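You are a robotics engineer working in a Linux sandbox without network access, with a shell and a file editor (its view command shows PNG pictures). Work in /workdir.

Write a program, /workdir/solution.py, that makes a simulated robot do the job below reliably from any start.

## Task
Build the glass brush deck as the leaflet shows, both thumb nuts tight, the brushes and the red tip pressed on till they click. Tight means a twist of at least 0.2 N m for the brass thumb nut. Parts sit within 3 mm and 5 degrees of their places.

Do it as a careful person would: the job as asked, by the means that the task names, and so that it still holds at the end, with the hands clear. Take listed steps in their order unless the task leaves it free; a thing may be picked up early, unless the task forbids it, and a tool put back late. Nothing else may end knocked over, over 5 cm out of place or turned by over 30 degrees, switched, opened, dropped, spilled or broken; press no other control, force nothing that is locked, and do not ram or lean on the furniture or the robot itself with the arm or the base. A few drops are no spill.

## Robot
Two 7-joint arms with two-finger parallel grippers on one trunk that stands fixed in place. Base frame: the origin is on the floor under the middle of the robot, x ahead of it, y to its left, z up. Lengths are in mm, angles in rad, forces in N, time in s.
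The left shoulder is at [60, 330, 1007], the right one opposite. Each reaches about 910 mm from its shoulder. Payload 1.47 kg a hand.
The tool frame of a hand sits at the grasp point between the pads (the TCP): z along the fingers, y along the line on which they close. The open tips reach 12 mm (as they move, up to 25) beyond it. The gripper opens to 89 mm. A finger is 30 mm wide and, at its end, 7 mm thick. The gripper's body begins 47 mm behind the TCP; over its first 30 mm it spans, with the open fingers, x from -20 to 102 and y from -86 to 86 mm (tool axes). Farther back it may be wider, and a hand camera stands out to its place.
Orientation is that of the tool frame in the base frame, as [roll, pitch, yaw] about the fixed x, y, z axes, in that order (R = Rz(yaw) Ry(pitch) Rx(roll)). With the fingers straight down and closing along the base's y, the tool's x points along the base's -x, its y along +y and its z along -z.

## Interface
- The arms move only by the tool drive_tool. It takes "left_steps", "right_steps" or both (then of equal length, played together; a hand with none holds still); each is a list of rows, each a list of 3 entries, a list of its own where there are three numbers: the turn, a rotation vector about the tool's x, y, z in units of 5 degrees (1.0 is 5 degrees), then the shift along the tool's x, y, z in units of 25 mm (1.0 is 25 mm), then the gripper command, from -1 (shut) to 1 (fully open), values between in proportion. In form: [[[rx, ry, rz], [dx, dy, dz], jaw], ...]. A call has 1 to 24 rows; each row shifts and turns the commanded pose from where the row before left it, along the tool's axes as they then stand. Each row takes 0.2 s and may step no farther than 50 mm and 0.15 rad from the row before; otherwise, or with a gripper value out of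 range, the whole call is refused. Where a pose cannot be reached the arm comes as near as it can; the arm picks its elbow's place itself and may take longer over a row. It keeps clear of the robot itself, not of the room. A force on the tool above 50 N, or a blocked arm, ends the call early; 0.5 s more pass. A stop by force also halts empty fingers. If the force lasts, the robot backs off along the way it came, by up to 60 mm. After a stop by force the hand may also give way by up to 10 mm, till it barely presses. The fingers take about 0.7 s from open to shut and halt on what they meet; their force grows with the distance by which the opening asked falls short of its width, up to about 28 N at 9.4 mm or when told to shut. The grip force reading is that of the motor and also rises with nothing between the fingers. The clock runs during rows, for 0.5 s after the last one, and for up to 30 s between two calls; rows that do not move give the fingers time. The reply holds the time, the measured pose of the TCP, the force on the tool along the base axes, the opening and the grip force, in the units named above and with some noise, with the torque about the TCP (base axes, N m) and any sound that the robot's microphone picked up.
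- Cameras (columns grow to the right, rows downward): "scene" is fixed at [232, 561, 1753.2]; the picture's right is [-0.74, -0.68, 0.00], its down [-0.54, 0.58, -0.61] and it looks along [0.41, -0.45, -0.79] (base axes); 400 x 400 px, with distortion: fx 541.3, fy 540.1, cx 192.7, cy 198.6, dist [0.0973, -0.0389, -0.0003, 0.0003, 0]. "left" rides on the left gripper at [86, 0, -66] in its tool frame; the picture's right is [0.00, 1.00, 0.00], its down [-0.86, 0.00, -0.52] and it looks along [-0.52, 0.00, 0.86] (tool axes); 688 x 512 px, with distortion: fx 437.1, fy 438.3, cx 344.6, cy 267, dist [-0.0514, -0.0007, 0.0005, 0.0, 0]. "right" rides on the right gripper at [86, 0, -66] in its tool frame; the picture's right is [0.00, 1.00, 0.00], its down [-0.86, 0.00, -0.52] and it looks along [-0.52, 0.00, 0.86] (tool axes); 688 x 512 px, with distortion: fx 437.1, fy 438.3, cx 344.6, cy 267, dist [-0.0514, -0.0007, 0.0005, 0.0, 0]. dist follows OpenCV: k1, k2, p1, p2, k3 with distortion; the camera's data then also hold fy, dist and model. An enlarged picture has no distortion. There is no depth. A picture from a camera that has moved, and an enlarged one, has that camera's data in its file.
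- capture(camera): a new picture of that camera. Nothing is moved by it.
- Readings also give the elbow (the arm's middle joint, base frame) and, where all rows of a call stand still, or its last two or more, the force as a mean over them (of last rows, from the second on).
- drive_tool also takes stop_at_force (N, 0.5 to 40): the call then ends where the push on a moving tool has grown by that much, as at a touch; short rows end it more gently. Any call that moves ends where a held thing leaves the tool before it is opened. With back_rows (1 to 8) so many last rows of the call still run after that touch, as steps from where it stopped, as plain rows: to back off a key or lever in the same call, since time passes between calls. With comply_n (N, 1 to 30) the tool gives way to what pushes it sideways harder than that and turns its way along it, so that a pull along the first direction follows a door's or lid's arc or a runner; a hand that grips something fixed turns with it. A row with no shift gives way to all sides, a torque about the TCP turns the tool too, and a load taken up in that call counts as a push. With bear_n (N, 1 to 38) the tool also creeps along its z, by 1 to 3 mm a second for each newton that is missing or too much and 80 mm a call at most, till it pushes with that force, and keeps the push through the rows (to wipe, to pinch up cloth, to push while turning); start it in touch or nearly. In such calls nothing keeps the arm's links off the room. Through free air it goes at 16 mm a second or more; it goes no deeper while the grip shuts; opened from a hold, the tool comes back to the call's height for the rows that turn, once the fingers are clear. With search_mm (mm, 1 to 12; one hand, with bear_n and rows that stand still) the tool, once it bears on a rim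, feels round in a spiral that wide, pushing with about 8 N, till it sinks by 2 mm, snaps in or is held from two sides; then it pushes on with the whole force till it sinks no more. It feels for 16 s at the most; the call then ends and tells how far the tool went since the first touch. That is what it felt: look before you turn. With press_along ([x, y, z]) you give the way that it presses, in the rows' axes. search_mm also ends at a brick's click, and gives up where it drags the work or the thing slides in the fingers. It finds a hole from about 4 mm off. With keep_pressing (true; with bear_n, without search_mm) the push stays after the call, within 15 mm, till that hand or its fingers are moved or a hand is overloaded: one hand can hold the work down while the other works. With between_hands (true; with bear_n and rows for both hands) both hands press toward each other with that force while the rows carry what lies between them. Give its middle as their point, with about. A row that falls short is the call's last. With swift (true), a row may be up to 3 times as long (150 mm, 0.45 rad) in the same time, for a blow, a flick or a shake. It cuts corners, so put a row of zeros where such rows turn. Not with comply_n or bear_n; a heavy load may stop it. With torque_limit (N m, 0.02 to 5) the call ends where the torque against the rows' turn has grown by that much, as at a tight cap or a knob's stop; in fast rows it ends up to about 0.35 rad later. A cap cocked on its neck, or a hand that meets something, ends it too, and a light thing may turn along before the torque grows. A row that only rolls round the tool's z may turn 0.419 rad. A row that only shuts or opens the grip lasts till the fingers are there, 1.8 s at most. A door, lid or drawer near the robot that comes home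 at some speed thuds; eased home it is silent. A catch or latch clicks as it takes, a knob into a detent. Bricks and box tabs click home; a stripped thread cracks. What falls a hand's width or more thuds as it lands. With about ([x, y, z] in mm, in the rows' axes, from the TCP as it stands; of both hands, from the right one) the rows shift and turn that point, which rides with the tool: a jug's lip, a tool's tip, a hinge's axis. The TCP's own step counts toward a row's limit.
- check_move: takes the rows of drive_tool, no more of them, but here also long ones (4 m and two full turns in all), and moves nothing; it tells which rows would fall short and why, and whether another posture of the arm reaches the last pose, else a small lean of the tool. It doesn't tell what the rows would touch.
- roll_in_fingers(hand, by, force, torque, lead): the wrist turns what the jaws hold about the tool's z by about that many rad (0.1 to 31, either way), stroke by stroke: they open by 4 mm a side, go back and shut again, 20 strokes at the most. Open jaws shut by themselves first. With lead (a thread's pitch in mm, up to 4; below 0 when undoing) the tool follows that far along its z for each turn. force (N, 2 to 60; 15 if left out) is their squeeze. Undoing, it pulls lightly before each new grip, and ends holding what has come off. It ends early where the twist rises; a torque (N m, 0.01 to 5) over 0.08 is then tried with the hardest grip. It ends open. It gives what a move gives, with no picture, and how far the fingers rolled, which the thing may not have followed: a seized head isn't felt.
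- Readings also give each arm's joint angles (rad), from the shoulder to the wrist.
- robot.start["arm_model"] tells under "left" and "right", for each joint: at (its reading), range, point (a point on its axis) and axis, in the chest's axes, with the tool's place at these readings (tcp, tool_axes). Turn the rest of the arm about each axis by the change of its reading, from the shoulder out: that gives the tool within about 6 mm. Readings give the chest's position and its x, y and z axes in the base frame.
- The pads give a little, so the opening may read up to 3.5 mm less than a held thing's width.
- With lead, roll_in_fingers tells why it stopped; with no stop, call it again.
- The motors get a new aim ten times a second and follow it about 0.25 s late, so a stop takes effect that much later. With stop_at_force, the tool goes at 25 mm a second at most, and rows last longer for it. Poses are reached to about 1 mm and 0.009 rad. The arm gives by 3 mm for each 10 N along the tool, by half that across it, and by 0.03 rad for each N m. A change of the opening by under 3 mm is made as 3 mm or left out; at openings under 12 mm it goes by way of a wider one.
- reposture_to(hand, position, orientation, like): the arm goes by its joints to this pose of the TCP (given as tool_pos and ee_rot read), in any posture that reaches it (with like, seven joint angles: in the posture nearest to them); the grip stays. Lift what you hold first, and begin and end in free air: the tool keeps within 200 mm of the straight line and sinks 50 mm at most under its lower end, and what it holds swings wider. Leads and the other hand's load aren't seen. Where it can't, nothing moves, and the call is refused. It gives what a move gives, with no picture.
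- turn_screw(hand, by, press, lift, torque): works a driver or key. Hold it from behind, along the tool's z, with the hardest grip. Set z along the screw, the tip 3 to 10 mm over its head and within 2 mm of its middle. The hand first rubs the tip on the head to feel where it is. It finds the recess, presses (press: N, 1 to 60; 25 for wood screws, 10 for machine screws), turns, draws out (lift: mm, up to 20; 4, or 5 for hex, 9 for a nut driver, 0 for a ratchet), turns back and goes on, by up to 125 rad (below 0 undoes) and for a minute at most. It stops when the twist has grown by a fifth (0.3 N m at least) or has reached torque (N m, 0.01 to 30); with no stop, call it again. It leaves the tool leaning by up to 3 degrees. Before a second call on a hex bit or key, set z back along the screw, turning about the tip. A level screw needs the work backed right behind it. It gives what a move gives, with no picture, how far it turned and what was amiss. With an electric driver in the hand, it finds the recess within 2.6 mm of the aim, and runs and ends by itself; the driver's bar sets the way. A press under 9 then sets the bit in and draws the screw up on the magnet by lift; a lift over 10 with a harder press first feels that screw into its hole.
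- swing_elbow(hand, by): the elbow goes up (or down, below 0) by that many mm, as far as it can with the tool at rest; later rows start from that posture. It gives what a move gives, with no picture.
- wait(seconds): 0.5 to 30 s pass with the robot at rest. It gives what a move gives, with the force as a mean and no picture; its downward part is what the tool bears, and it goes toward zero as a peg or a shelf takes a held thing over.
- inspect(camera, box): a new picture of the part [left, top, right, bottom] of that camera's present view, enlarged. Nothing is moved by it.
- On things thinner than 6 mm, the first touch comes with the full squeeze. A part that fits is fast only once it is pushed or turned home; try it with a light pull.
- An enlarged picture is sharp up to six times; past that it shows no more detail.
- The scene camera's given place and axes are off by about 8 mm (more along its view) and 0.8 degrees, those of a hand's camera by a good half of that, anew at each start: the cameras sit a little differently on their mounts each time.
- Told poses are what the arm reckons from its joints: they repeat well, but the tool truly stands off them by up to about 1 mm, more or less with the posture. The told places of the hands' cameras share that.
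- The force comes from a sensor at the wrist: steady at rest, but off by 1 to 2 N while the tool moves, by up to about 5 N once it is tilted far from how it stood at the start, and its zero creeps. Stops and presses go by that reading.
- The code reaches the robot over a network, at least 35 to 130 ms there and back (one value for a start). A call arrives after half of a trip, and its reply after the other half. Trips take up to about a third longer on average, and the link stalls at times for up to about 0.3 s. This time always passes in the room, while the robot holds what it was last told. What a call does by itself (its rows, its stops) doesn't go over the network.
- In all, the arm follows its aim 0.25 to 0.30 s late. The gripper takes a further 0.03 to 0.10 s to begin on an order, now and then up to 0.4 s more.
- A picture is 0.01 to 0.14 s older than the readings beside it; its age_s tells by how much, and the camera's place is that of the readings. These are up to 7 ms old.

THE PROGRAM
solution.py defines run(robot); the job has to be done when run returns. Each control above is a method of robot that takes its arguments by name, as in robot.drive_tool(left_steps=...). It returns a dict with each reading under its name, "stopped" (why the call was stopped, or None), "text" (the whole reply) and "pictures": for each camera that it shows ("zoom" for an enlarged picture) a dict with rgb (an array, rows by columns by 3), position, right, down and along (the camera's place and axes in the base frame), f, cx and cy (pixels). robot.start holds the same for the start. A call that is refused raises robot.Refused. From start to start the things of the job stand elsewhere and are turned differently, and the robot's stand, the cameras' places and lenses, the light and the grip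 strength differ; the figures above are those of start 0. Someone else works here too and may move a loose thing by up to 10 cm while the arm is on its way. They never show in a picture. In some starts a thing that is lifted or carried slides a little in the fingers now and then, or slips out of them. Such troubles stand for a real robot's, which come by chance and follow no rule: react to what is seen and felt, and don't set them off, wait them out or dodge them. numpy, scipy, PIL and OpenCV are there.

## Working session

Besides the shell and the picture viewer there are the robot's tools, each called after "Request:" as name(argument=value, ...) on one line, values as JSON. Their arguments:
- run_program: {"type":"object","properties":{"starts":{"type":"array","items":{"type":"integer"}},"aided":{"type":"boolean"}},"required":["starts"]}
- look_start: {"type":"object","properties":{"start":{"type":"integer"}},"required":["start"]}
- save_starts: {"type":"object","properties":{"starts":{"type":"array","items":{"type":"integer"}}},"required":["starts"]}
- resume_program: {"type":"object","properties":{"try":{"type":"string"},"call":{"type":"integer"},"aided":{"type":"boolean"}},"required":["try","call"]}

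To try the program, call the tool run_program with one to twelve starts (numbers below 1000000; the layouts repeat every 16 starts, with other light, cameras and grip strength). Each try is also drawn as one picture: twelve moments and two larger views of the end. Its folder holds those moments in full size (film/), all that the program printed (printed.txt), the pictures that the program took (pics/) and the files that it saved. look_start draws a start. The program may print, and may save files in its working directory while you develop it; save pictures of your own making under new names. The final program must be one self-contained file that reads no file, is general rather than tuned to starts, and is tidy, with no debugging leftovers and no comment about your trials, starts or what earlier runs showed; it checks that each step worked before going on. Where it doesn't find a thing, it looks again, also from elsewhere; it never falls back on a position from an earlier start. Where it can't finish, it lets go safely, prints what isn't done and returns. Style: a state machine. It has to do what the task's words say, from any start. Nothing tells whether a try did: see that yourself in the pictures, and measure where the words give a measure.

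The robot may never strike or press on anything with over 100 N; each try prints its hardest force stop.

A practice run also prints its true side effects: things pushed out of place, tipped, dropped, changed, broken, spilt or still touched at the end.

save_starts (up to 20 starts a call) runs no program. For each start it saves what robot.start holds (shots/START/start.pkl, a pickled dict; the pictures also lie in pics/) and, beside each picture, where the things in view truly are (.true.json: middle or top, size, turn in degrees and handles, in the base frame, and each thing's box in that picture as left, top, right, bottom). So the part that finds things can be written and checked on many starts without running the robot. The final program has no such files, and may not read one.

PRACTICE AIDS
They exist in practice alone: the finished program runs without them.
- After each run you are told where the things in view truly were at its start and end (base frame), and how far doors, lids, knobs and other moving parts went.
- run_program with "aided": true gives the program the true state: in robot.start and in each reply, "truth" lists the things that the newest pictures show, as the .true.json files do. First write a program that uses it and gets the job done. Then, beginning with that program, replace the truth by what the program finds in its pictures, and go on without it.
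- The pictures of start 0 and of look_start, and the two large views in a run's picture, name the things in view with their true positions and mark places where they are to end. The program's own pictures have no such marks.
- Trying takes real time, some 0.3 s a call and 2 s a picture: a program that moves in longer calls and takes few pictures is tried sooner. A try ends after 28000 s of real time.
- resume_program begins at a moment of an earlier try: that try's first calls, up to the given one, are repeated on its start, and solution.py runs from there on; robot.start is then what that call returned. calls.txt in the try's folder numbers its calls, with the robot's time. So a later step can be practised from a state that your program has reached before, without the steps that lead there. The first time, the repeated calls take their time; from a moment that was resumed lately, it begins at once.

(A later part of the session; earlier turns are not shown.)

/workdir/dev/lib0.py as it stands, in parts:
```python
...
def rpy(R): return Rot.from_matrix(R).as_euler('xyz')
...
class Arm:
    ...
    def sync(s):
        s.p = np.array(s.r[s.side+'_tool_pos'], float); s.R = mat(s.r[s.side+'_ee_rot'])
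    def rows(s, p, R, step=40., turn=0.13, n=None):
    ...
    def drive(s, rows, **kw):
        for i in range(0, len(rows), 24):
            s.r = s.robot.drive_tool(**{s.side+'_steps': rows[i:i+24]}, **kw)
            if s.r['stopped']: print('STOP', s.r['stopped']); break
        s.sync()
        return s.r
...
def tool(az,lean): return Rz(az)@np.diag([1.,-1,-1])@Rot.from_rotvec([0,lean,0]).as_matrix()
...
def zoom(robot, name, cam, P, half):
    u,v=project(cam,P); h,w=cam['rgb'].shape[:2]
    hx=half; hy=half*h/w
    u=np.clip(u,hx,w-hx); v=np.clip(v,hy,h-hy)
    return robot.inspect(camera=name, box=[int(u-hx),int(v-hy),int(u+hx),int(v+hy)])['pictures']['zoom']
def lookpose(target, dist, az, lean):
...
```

Request:
run_program(starts=[2], aided=true)

```text
start 2: the program ran to its end; ended at 35 s after 32 calls; force stops 0; side effects: none; picture: runs/006_start2/film.png
truly, at the start (base frame, mm): brush deck case middle [700.0, 24.0, 774.0], turned -88.0 degrees; orange drive wheel middle [664.0, 289.0, 758.0], turned -87.0 degrees; white drive wheel middle [659.0, 378.0, 758.0], turned -87.0 degrees; white drive wheel middle [668.0, 200.0, 758.0], turned -87.0 degrees; white drive wheel middle [585.0, 330.0, 758.0], turned -87.0 degrees; white drive wheel middle [589.0, 241.0, 758.0], turned -87.0 degrees; deck plate middle [783.0, 295.0, 767.0], turned -87.0 degrees; tall black glass brush middle [731.0, -267.0, 814.0], turned -88.0 degrees; short blue glass brush middle [649.0, -227.0, 799.0], turned -88.0 degrees; short blue glass brush middle [653.0, -315.0, 799.0], turned -88.0 degrees; short blue glass brush middle [656.0, -403.0, 799.0], turned -88.0 degrees; short blue glass brush middle [734.0, -357.0, 799.0], turned -88.0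 degrees; red brush tip middle [573.0, -318.0, 760.0], turned -88.0 degrees; brass thumb nut middle [570.0, -248.0, 756.0], turned -88.0 degrees; brass thumb nut middle [576.0, -388.0, 756.0], turned -88.0 degrees
truly, at the end (base frame, mm): brush deck case middle [700.0, 24.0, 774.0], turned -88.0 degrees; orange drive wheel middle [664.0, 289.0, 758.0], turned -87.0 degrees; white drive wheel middle [659.0, 378.0, 758.0], turned -87.0 degrees; white drive wheel middle [668.0, 200.0, 758.0], turned -87.0 degrees; white drive wheel middle [589.0, 241.0, 758.0], turned -87.0 degrees; deck plate middle [783.0, 295.0, 767.0], turned -87.0 degrees; tall black glass brush middle [731.0, -267.0, 814.0], turned -88.0 degrees; short blue glass brush middle [649.0, -227.0, 799.0], turned -88.0 degrees; short blue glass brush middle [653.0, -315.0, 799.0], turned -88.0 degrees; short blue glass brush middle [656.0, -403.0, 799.0], turned -88.0 degrees; short blue glass brush middle [734.0, -357.0, 799.0], turned -88.0 degrees; red brush tip middle [573.0, -318.0, 760.0], turned -88.0 degrees; brass thumb nut middle [570.0, -248.0, 756.0], turned -88.0 degrees; brass thumb nut middle [576.0, -388.0, 756.0], turned -88.0 degrees; drive wheel board middle [714.0, 292.0, 748.0], turned -87.0 degrees; brush board middle [708.0, -313.0, 753.0], turned -88.0 degrees
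 799.0], 'size': [50.0, 50.0, 101.0], 'yaw': -88.0, 'tilt': 0, 'foot_top_z': [748.0, 849.0]}, {'name': 'short blue glass brush', 'centre': [656.0, -403.0, 799.0], 'size': [50.0, 50.0, 101.0], 'yaw': -88.0, 'tilt': 0, 'foot_top_z': [748.0, 849.0]}, {'name': 'short blue glass brush', 'centre': [734.0, -357.0, 799.0], 'size': [50.0, 50.0, 101.0], 'yaw': -88.0, 'tilt': 0, 'foot_top_z': [748.0, 849.0]}, {'name': 'red brush tip', 'centre': [573.0, -318.0, 760.0], 'size': [28.0, 28.0, 23.0], 'yaw': -88.0, 'tilt': 0, 'foot_top_z': [748.0, 771.0]}, {'name': 'brass thumb nut', 'centre': [570.0, -248.0, 756.0], 'size': [27.0, 27.0, 15.0], 'yaw': -88.0, 'tilt': 0, 'foot_top_z': [748.0, 763.0]}, {'name': 'brass thumb nut', 'centre': [576.0, -388.0, 756.0], 'size': [27.0, 27.0, 15.0], 'yaw': -88.0, 'tilt': 0, 'foot_top_z': [748.0, 763.0]}]
right move [ 639.8 -315.  1009. ] -> [ 640.2 -315.8 1009.3] rot err [-0.0066  0.002   0.0017] t 8.4 F [-0.6, 0.3, 0.8] [0.033, 0.016, -0.007, 2.121, -0.014, 0.463, 0.031]
right move [ 560. -315.  919.] -> [ 559.8 -314.8  919.1] rot err [-0.001  -0.001  -0.0043] t 10.1 F [-0.8, 0.5, 0.7] [0.019, -0.084, 0.005, 2.529, -0.077, 0.15, 0.103]
right move [ 454.7 -298.6  929.2] -> [ 453.8 -297.9  928.7] rot err [-0.0023  0.007   0.0008] t 12.4 F [-1.2, 0.2, 1.9] [-0.175, 0.284, 0.223, 3.07, -0.044, -1.494, -0.073]
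right move [663.9   6.6 959. ] -> [664.7   6.  959.2] rot err [ 0.01   -0.007   0.0042] t 17.7 F [-0.8, 0.2, 0.5] [1.25, 0.614, -0.883, 1.679, 0.737, 0.571, -0.389]
right move [573.2 -37.3 897.5] -> [572.8 -37.4 898.2] rot err [-0.0046  0.0049 -0.0055] t 20.2 F [-0.6, -0.2, 1.2] [0.384, 0.52, 0.216, 2.423, 0.175, -1.005, -0.145]
right move [ 560 -300 1000] -> [ 560.6 -297.8  999.5] rot err [ 0.0051 -0.002   0.0009] t 23.8 F [-0.5, 0.0, 0.6] [-0.058, -0.22, 0.12, 2.375, 0.04, 0.482, -0.024]
left move [679.8 290.  989. ] -> [679.2 290.5 988.3] rot err [ 0.0026 -0.      0.0017] t 25.4 F [-0.8, 0.3, -0.4] [0.0, 0.168, 0.07, 1.995, -0.101, 0.436, 0.147]
left move [561.9 290.  848.3] -> [562.7 290.8 848.7] rot err [-0.0067  0.006  -0.0006] t 29.0 F [-0.5, 0.5, -0.2] [1.058, 1.08, -0.918, 2.637, 0.148, -1.358, 0.857]
left move [663.9  41.4 959. ] -> [662.2  40.9 959.8] rot err [-0.0005 -0.003  -0.0051] t 32.1 F [-0.6, 0.2, -0.4] [0.04, 0.384, 0.442, 1.824, -0.337, 0.435, 0.222]
left move [573.2  85.3 897.5] -> [573.3  85.4 897.3] rot err [0.0006 0.003  0.0051] t 35.1 F [-0.9, 0.2, -0.2] [0.979, 0.567, -0.613, 2.501, -0.134, -1.061, 0.363]
```

```bash
cd /workdir; cat > dev/mont.py <<'EOF'
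import cv2,glob,sys,os,numpy as np
# usage: mont.py run out cols scale idx...
run,out,cols,sc=sys.argv[1],sys.argv[2],int(sys.argv[3]),float(sys.argv[4])
d=glob.glob(f'/workdir/runs/{run}*')[0]
fs=sorted(f for f in glob.glob(d+'/pics/*.png') if not os.path.basename(f).startswith('000'))
sel=sys.argv[5:]
if sel:
    idx=[]
    for s in sel:
        if ':' in s:
            a,b=s.split(':'); idx+=list(range(len(fs)))[slice(int(a) if a else None,int(b) if b else None)]
        else: idx.append(int(s))
else: idx=range(len(fs))
W,H=int(688*sc),int(512*sc); ims=[]
for i in idx:
    im=cv2.resize(cv2.imread(fs[i]),(W,H),interpolation=cv2.INTER_AREA if sc<1 else cv2.INTER_CUBIC)
    cv2.putText(im,f'{i} '+os.path.basename(fs[i])[:-4],(4,16),0,0.5,(0,255,255),1); ims.append(im)
while len(ims)%cols: ims.append(np.zeros_like(ims[0]))
cv2.imwrite(f'/workdir/dev/{out}.png',np.vstack([np.hstack(ims[i:i+cols]) for i in range(0,len(ims),cols)]))
print(len(fs),'pictures')
EOF
python3 dev/mont.py 006 a 2 1 0:4; python3 dev/mont.py 006 b 2 1 4:10;  python3 dev/mont.py 006 c 2 1 10:15; python3 dev/mont.py 006 d 2 1 15:
```

```text
20 pictures
20 pictures
20 pictures
20 pictures
```

View /workdir/dev/a.png

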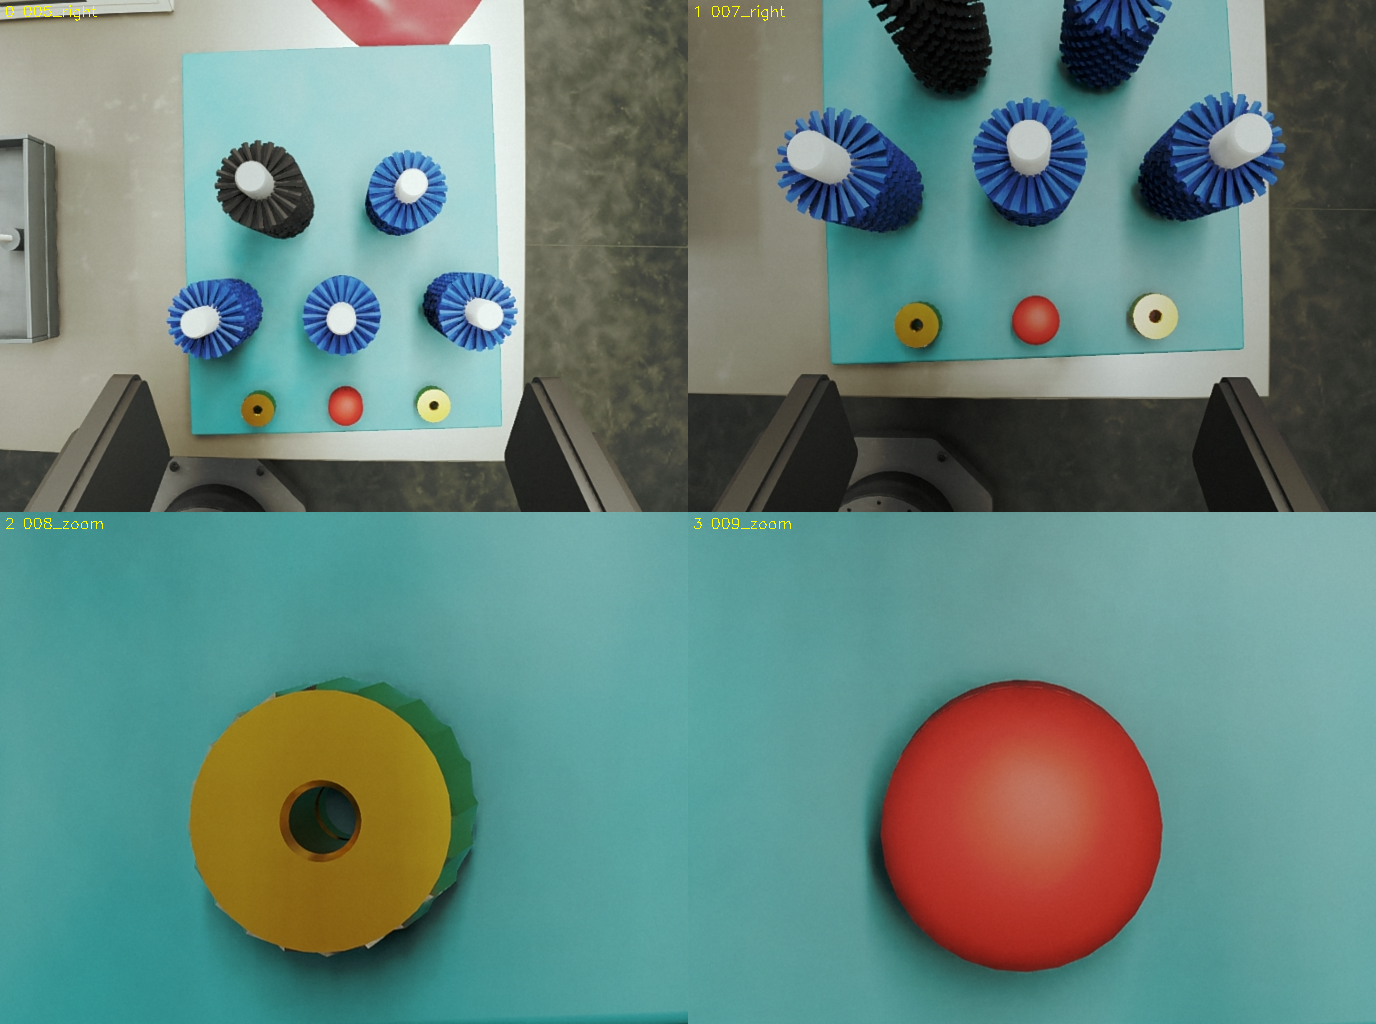

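View /workdir/dev/b.png

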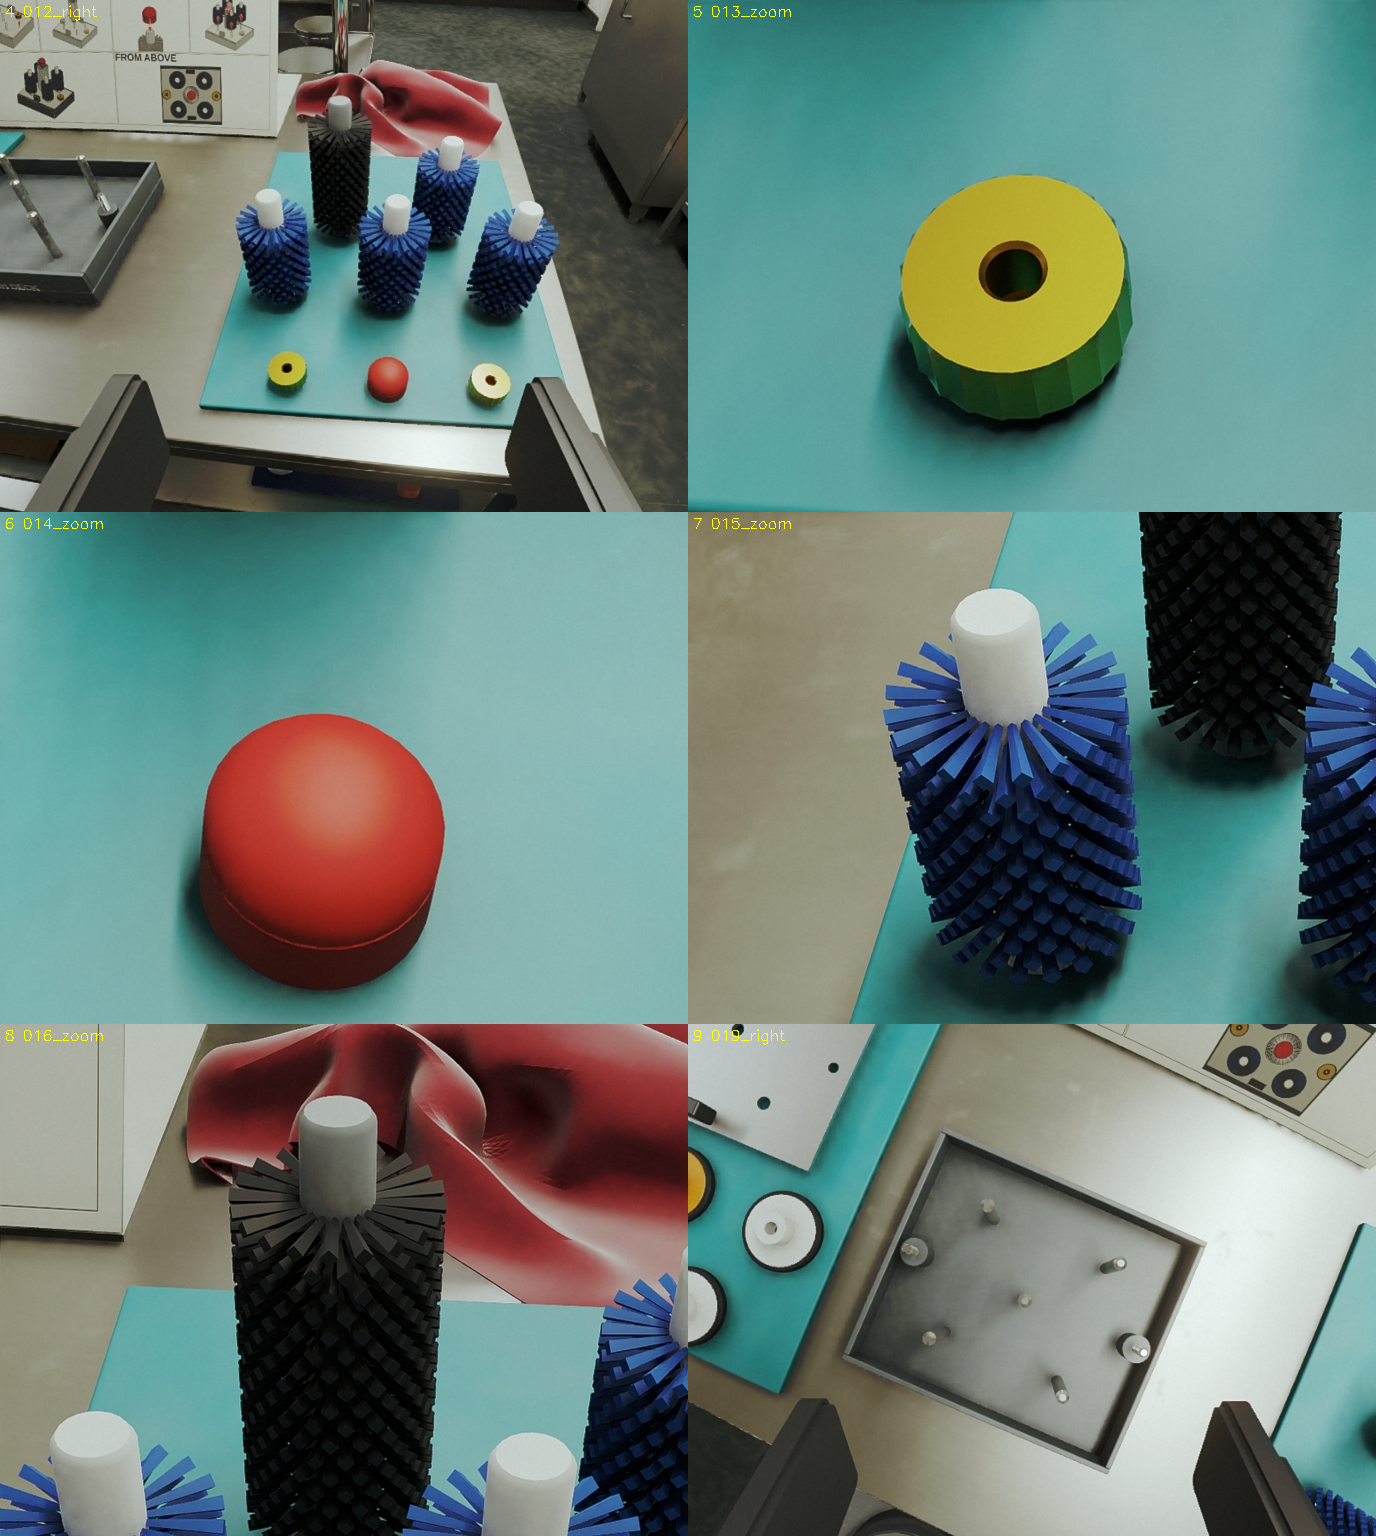

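View /workdir/dev/c.png

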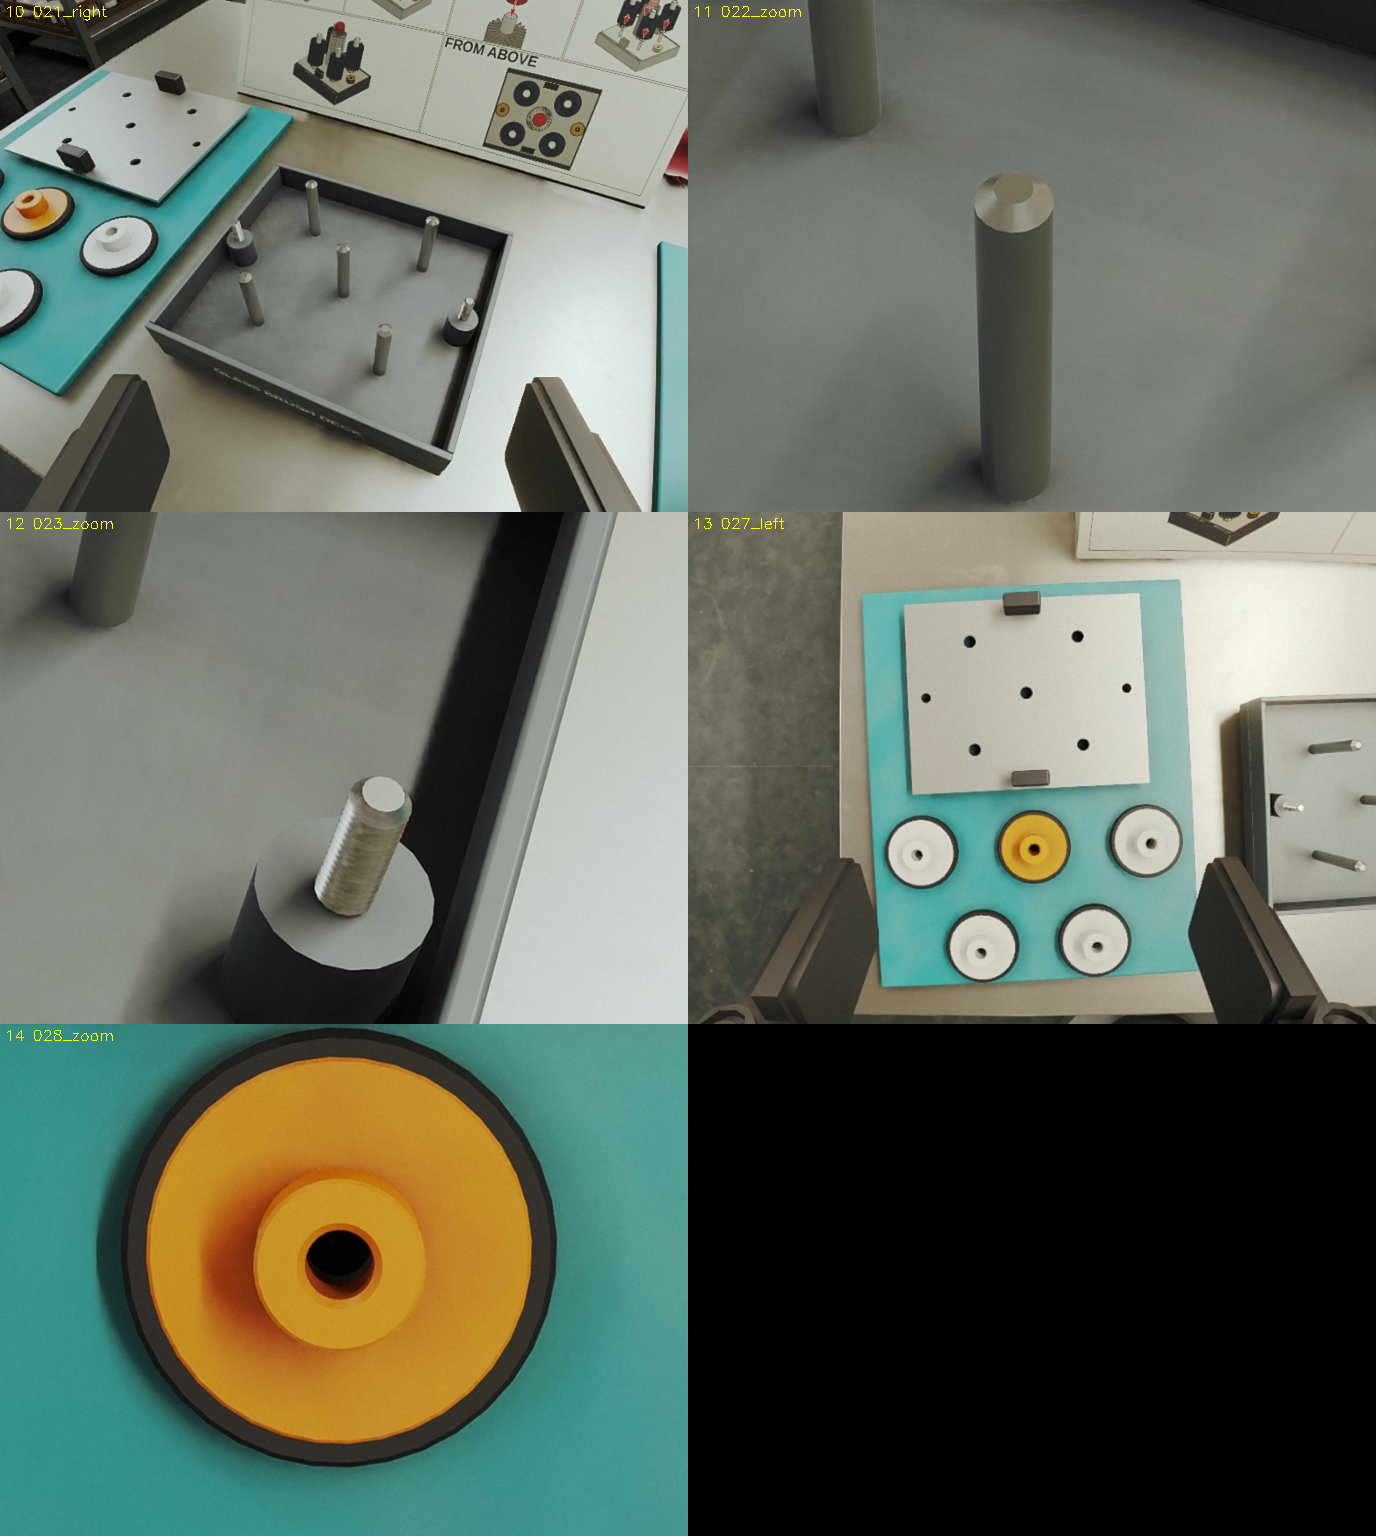

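View /workdir/dev/d.png

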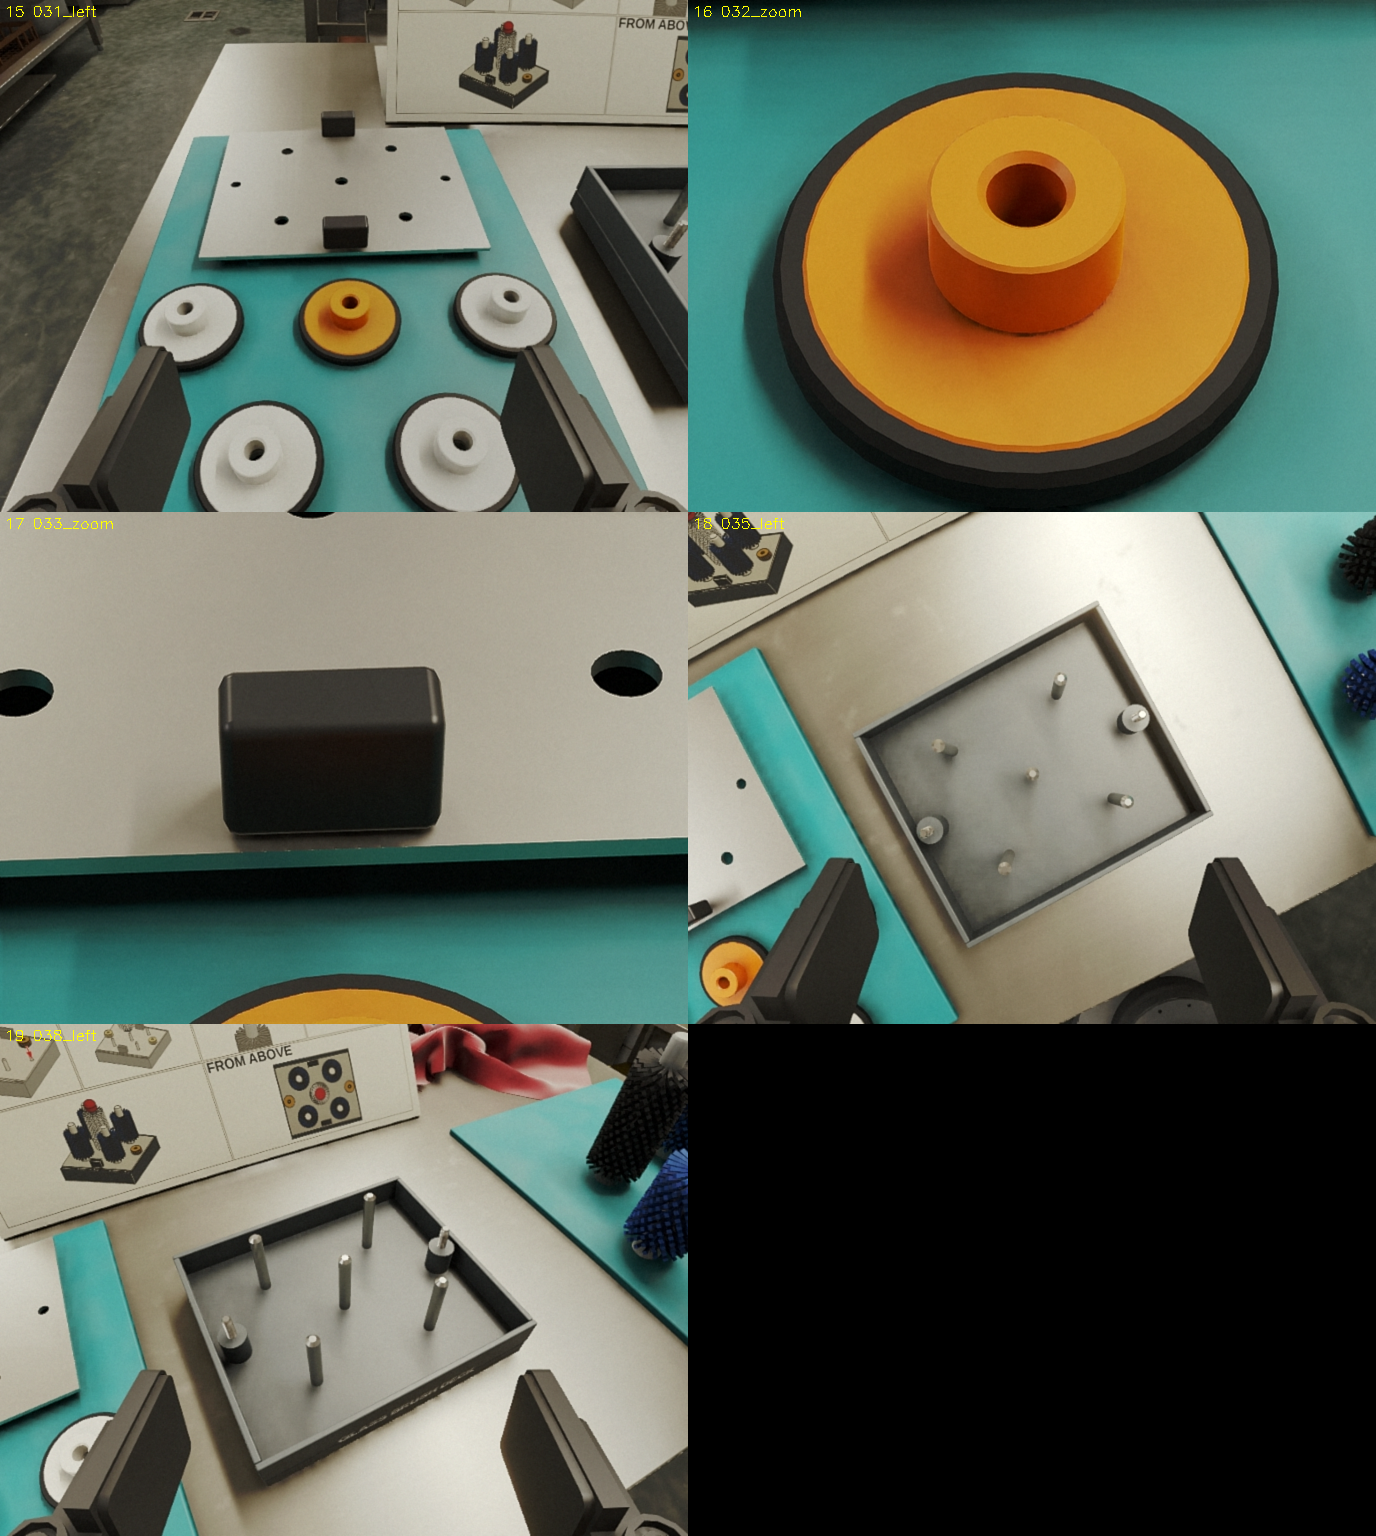

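```bash
cd /workdir; cat > dev/v0.py <<'EOF'
import numpy as np, cv2, json, glob
from scipy.spatial.transform import Rotation as Rot
from scipy.optimize import least_squares
def load(run, n):
    f=glob.glob(f'/workdir/runs/{run}*/pics/{n:03d}_*.json')[0]
    d=json.load(open(f)); d={k:(np.array(v) if isinstance(v,list) else v) for k,v in d.items()}
    d['rgb']=cv2.imread(f[:-5]+'.png')[...,::-1].copy(); d['name']=f.split('_')[-1][:-5]
    return d
def proj(d,he,P):
    R=np.array([d['right'],d['down'],d['along']]).T
    t=d['position']+R@he[3:6]; R=R@Rot.from_rotvec(he[:3]).as_matrix()
    v=(np.atleast_2d(P)-t)@R; x=v[:,0]/v[:,2]; y=v[:,1]/v[:,2]
    k=d.get('dist',np.zeros(5)); r2=x*x+y*y; s=1+k[0]*r2+k[1]*r2*r2
    xd=x*s+2*k[2]*x*y+k[3]*(r2+2*x*x); yd=y*s+k[2]*(r2+2*y*y)+2*k[3]*x*y
    return np.c_[d['cx']+d['f']*xd,d['cy']+d.get('fy',d['f'])*yd]
def place(pose,P):
    c,s=np.cos(pose[2]),np.sin(pose[2]); P=np.atleast_2d(P)
    return np.c_[pose[0]+c*P[:,0]-s*P[:,1],pose[1]+s*P[:,0]+c*P[:,1],P[:,2]]
EOF
cat > dev/m1.py <<'EOF'
from v0 import *
# case frame: x = away from robot (short axis), y = left (long axis)
obs={ # n: (side, {name:(u,v)})
19:(1,{'FL':(945-688,1129-1024),'FR':(1206-688,1244-1024),'NR':(1109-688,1473-1024),'NL':(841-688,1358-1024),'c':(1025-688,1300-1024),'sFL':(988-688,1205-1024),'sFR':(1119-688,1263-1024),'sNR':(1062-688,1396-1024),'sNL':(929-688,1338-1024),'tL':(906-688,1249-1024),'tR':(1143-688,1352-1024)}),
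21:(1,{'FL':(278,165),'FR':(514,234),'NR':(449,465),'NL':(145,322),'c':(343,246),'sFL':(311,184),'sFR':(433,219),'sNR':(385,328),'sNL':(245,276),'tL':(236,222),'tR':(470,301)}),
35:(0,{'FL':(853-688,738-512),'FR':(1098-688,601-512),'NR':(1214-688,813-512),'NL':(968-688,948-512),'c':(1032-688,774-512),'sFL':(938-688,745-512),'sFR':(1060-688,678-512),'sNR':(1127-688,801-512),'sNL':(1005-688,869-512),'tL':(924-688,833-512),'tR':(1142-688,715-512)}),
38:(0,{'FL':(172,1258-1024),'FR':(398,1177-1024),'NR':(537,1323-1024),'NL':(256,1473-1024),'c':(344,1258-1024),'sFL':(255,1238-1024),'sFR':(370,1196-1024),'sNR':(443,1281-1024),'sNL':(313,1339-1024),'tL':(227,1319-1024),'tR':(445,1229-1024),
   'bc':(345,1306-1024)}),
27:(0,{'hc':(338,180),'hFL':(969-688,641-512),'hFR':(1077-688,636-512),'hNR':(1083-688,744-512),'hNL':(975-688,749-512),'hL':(926-688,698-512),'hR':(1126-688,688-512),'w':(1034-688,850-512)}),
31:(0,{'hc':(341,181),'hFL':(287,151),'hFR':(391,148),'hNR':(405,216),'hNL':(281,220),'hL':(236,184),'hR':(445,178),'w':(350,302)}),
5:(1,{'b1':(341,319),'b2':(253,177),'n1':(258,410),'n2':(434,405),'b3':(413,182)}),
7:(1,{'b1':(1029-688,139),'n1':(916-688,325),'n2':(1155-688,316)}),
12:(1,{'b1':(397,201),'b2':(339,100),'n1':(287,368),'n2':(490,380),'b3':(454,141)}),
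}
pics={n:load('006',n) for n in obs}
def pts(x):
    cs,pl=x[12:15],x[15:18]; a,b,zr,s,zs,t,zt,zf,zp=x[18:27]
    M={'FL':(a,b,zr),'FR':(a,-b,zr),'NR':(-a,-b,zr),'NL':(-a,b,zr),'c':(0,0,zs),'sFL':(s,s,zs),'sFR':(s,-s,zs),'sNR':(-s,-s,zs),'sNL':(-s,s,zs),'tL':(0,t,zt),'tR':(0,-t,zt),'bc':(0,0,zf)}
    M={k:place(cs,np.array(v))[0] for k,v in M.items()}
    H={'hc':(0,0,zp),'hFL':(s,s,zp),'hFR':(s,-s,zp),'hNR':(-s,-s,zp),'hNL':(-s,s,zp),'hL':(0,t,zp),'hR':(0,-t,zp)}
    M.update({k:place(pl,np.array(v))[0] for k,v in H.items()})
    for i,k in enumerate(['w','b1','b2','b3','n1','n2']): M[k]=x[27+3*i:30+3*i]
    return M
def f(x):
    M=pts(x); r=[]
    for n,(sd,o) in obs.items():
        for k,uv in o.items(): r+=list(proj(pics[n],x[6*sd:6*sd+6],M[k])[0]-uv)
    r+=list((x[27:]-x0[27:])*0.5); r+=list((x[12:14]-x0[12:14])*.5); r+=list((x[15:17]-x0[15:17])*.5); r.append(x[22]-808)
    return np.array(r)
x0=np.r_[np.zeros(12),700,24,0.03,783,295,0.05,80,94,780,42,808,78,800,754,759,664,289,768,653,-315,849,731,-267,879,734,-357,849,570,-248,763,576,-388,763]
s=least_squares(f,x0); np.set_printoptions(suppress=True,precision=4,linewidth=150)
x=s.x; print(x[:6],x[6:12]); print(x[12:18]); print('a,b,zr,s,zs,t,zt,zf,zp',x[18:27]); print(x[27:].reshape(-1,3)); print(np.sqrt(np.mean(s.fun**2)))
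np.save('x006.npy',x)
EOF
cd dev; python3 m1.py
```

```text
[-0.0036  0.0004  0.0064  1.0339  2.2532 -7.4495] [ 0.005  -0.0022 -0.0069  1.6358 -2.3752  1.4305]
[698.7112  24.3731   0.0418 783.0953 294.972    0.0444]
a,b,zr,s,zs,t,zt,zf,zp [ 81.6776  94.7124 776.7579  42.0195 807.5266  78.0004 796.1591 757.6437 759.6933]
[[ 662.5772  289.1536  767.8512]
 [ 652.1948 -314.4107  849.5941]
 [ 729.6527 -266.6561  880.3966]
 [ 733.9681 -356.3136  849.9359]
 [ 568.7658 -247.5973  763.6033]
 [ 574.83   -387.6014  763.3432]]
0.7214387126411488
```

```bash
cd /workdir; cat dev/lib0.py > solution.py; cat >> solution.py <<'EOF'
def run(robot):
    L, R = Arm(robot,'left'), Arm(robot,'right')
    L.r = robot.reposture_to(hand='left', position=[560,300,1000], orientation=list(rpy(tool(-0.06,0.5))), like=[0.06,0.0,0,2.1,0,0.6,0]); L.sync()
    def show(tag,p,Rt):
        print(tag, 'err', np.round(L.p-p,1), np.round(Rot.from_matrix(L.R@Rt.T).as_rotvec()*1000,1), 't', L.r['t'], L.r['left_joint angles'])
    for p,Rt in (([720,0,880],tool(-0.45,0.52)),([760,-70,870],tool(-0.5,0.52)),([660,290,850],tool(-0.05,0.52))):
        p=np.array(p,float)
        L.drive(L.rows(p,Rt)); show('move',p,Rt)
        L.drive([[[0,0,0],[0,0,0],1]]); show('zero',p,Rt)
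        L.r=robot.wait(seconds=1); L.sync(); show('wait',p,Rt)
        for k in range(4):
            L.drive(L.rows(p,Rt)); show('corr',p,Rt)
        for k in range(4):
            L.drive([[[0,0,0],[0,0.3/25,0],1]]); show('y+.3',p,Rt)
        for k in range(4):
            L.drive([[[0,0,0],[0,-0.3/25,0],1]]); show('y-.3',p,Rt)
        for k in range(3):
            L.drive([[[0,0,0],[0,0,0],1]]); show('zero',p,Rt)
    print(L.r['text'])
    r=robot.check_move(left_steps=[[[0,0,0],[20,0,0],1]]); print(r['text'], r.keys())
EOF
```

```text
(no output)
```

Request:
run_program(starts=[2])

```text
start 2: the program ran to its end; ended at 60 s after 56 calls; force stops 0; side effects: none; picture: runs/007_start2/film.png
truly, at the start (base frame, mm): brush deck case middle [700.0, 24.0, 774.0], turned -88.0 degrees; orange drive wheel middle [664.0, 289.0, 758.0], turned -87.0 degrees; white drive wheel middle [659.0, 378.0, 758.0], turned -87.0 degrees; white drive wheel middle [668.0, 200.0, 758.0], turned -87.0 degrees; white drive wheel middle [585.0, 330.0, 758.0], turned -87.0 degrees; white drive wheel middle [589.0, 241.0, 758.0], turned -87.0 degrees; deck plate middle [783.0, 295.0, 767.0], turned -87.0 degrees; tall black glass brush middle [731.0, -267.0, 814.0], turned -88.0 degrees; short blue glass brush middle [649.0, -227.0, 799.0], turned -88.0 degrees; short blue glass brush middle [653.0, -315.0, 799.0], turned -88.0 degrees; short blue glass brush middle [656.0, -403.0, 799.0], turned -88.0 degrees; short blue glass brush middle [734.0, -357.0, 799.0], turned -88.0 degrees; red brush tip middle [573.0, -318.0, 760.0], turned -88.0 degrees; brass thumb nut middle [570.0, -248.0, 756.0], turned -88.0 degrees; brass thumb nut middle [576.0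, -388.0, 756.0], turned -88.0 degrees
truly, at the end (base frame, mm): brush deck case middle [700.0, 24.0, 774.0], turned -88.0 degrees; orange drive wheel middle [664.0, 289.0, 758.0], turned -87.0 degrees; white drive wheel middle [659.0, 378.0, 758.0], turned -87.0 degrees; white drive wheel middle [668.0, 200.0, 758.0], turned -87.0 degrees; white drive wheel middle [585.0, 330.0, 758.0], turned -87.0 degrees; white drive wheel middle [589.0, 241.0, 758.0], turned -87.0 degrees; deck plate middle [783.0, 295.0, 767.0], turned -87.0 degrees; tall black glass brush middle [731.0, -267.0, 814.0], turned -88.0 degrees; short blue glass brush middle [649.0, -227.0, 799.0], turned -88.0 degrees; short blue glass brush middle [653.0, -315.0, 799.0], turned -88.0 degrees; short blue glass brush middle [656.0, -403.0, 799.0], turned -88.0 degrees; short blue glass brush middle [734.0, -357.0, 799.0], turned -88.0 degrees; red brush tip middle [573.0, -318.0, 760.0], turned -88.0 degrees; brass thumb nut middle [570.0, -248.0, 756.0], turned -88.0 degrees; brass thumb nut middle [576.0, -388.0, 756.0], turned -88.0 degrees; drive wheel board middle [714.0, 292.0, 748.0], turned -87.0 degrees
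.168, -0.143, 0.089, 0.134]
corr err [ 0.5 -1.1  0.4] [-4.7  3.2 -1.8] t 47.8 [0.003, 0.363, 0.052, 2.162, -0.133, 0.099, 0.126]
corr err [0.1 1.1 0.3] [ 3.  -3.2 -0.2] t 48.7 [0.016, 0.361, 0.037, 2.168, -0.143, 0.091, 0.134]
corr err [-0.7 -0.4 -0.9] [-4.7  4.2 -1.8] t 49.6 [0.0, 0.363, 0.054, 2.168, -0.133, 0.094, 0.124]
y+.3 err [-0.6 -0.4 -0.6] [-4.8  2.2 -1.8] t 50.6 [0.002, 0.363, 0.052, 2.168, -0.133, 0.094, 0.124]
y+.3 err [-0.7 -0.3 -0.7] [-4.8  2.2 -1.8] t 51.4 [0.002, 0.363, 0.052, 2.168, -0.133, 0.094, 0.124]
y+.3 err [-0.3 -1.6 -0.7] [-4.8  2.2  0.2] t 52.4 [0.007, 0.363, 0.049, 2.166, -0.134, 0.096, 0.129]
y+.3 err [-0.3 -1.6 -0.7] [-4.8  1.2 -1.8] t 53.3 [0.007, 0.363, 0.049, 2.166, -0.134, 0.096, 0.129]
y-.3 err [-0.3 -1.6 -0.7] [-4.8  1.2 -1.8] t 54.2 [0.007, 0.363, 0.049, 2.166, -0.134, 0.096, 0.129]
y-.3 err [-0.3 -1.7 -0.7] [-4.8  1.2 -1.8] t 55.1 [0.007, 0.363, 0.049, 2.166, -0.134, 0.096, 0.129]
y-.3 err [ 0.4 -0.8 -0.6] [-4.7  3.2 -1.8] t 56.0 [0.003, 0.365, 0.052, 2.164, -0.133, 0.096, 0.126]
y-.3 err [-0.4 -0.3 -0.7] [-4.8  1.2 -1.8] t 56.9 [0.002, 0.363, 0.052, 2.168, -0.133, 0.094, 0.124]
zero err [-0.4 -0.3 -0.8] [-4.8  1.2 -1.8] t 57.8 [0.002, 0.363, 0.052, 2.168, -0.133, 0.094, 0.124]
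zero err [-0.5 -0.3 -0.8] [-4.8  1.2 -1.8] t 58.7 [0.002, 0.363, 0.052, 2.168, -0.133, 0.094, 0.124]
zero err [-0.4 -0.3 -0.8] [-4.8  1.2 -1.8] t 59.6 [0.002, 0.363, 0.052, 2.168, -0.133, 0.094, 0.124]
t: 59.6
left_tool_pos: [659.6, 289.7, 849.2]
left_ee_rot: [3.136, -0.519, -0.049]
left_ft_force: [-0.3, 0.5, -0.2]
left_mean force: [-0.52, 0.38, -0.24]
left_moment: [-0.09, -0.06, -0.04]
left_gripper_width: 88.7
left_gripper_force: 0.1
left_joint angles: [0.002, 0.363, 0.052, 2.168, -0.133, 0.094, 0.124]
left_elbow: [212.8, 327.0, 1262.0]
right_tool_pos: [347.2, -609.3, 1088.0]
right_ee_rot: [-3.141, 0.0, 3.141]
right_ft_force: [-0.4, -0.1, 0.3]
right_mean force: [-0.21, 0.08, 0.1]
right_moment: [0.01, -0.05, 0.0]
right_gripper_width: 88.7
right_gripper_force: 0.1
right_joint angles: [-0.71, -0.262, -0.052, 1.967, -0.014, 1.438, 2.382]
right_elbow: [39.0, -316.1, 1304.1]
left joints allow a turn about the tool's z of: [4.014, -3.84]
chest position: [-0.1, -0.0, 1006.9]
chest axes: [[1.0, 0.0, 0.0], [0.0, 1.0, 0.0], [0.0, 0.0, 1.0]]
left hand would fall short: row 1 (row 1: the arm is stretched; short by 247.0 mm and 0.0 rad; no clear posture reaches the last pose from here) dict_keys(['stopped', 'text', 'left hand would fall short', 'pictures'])
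```

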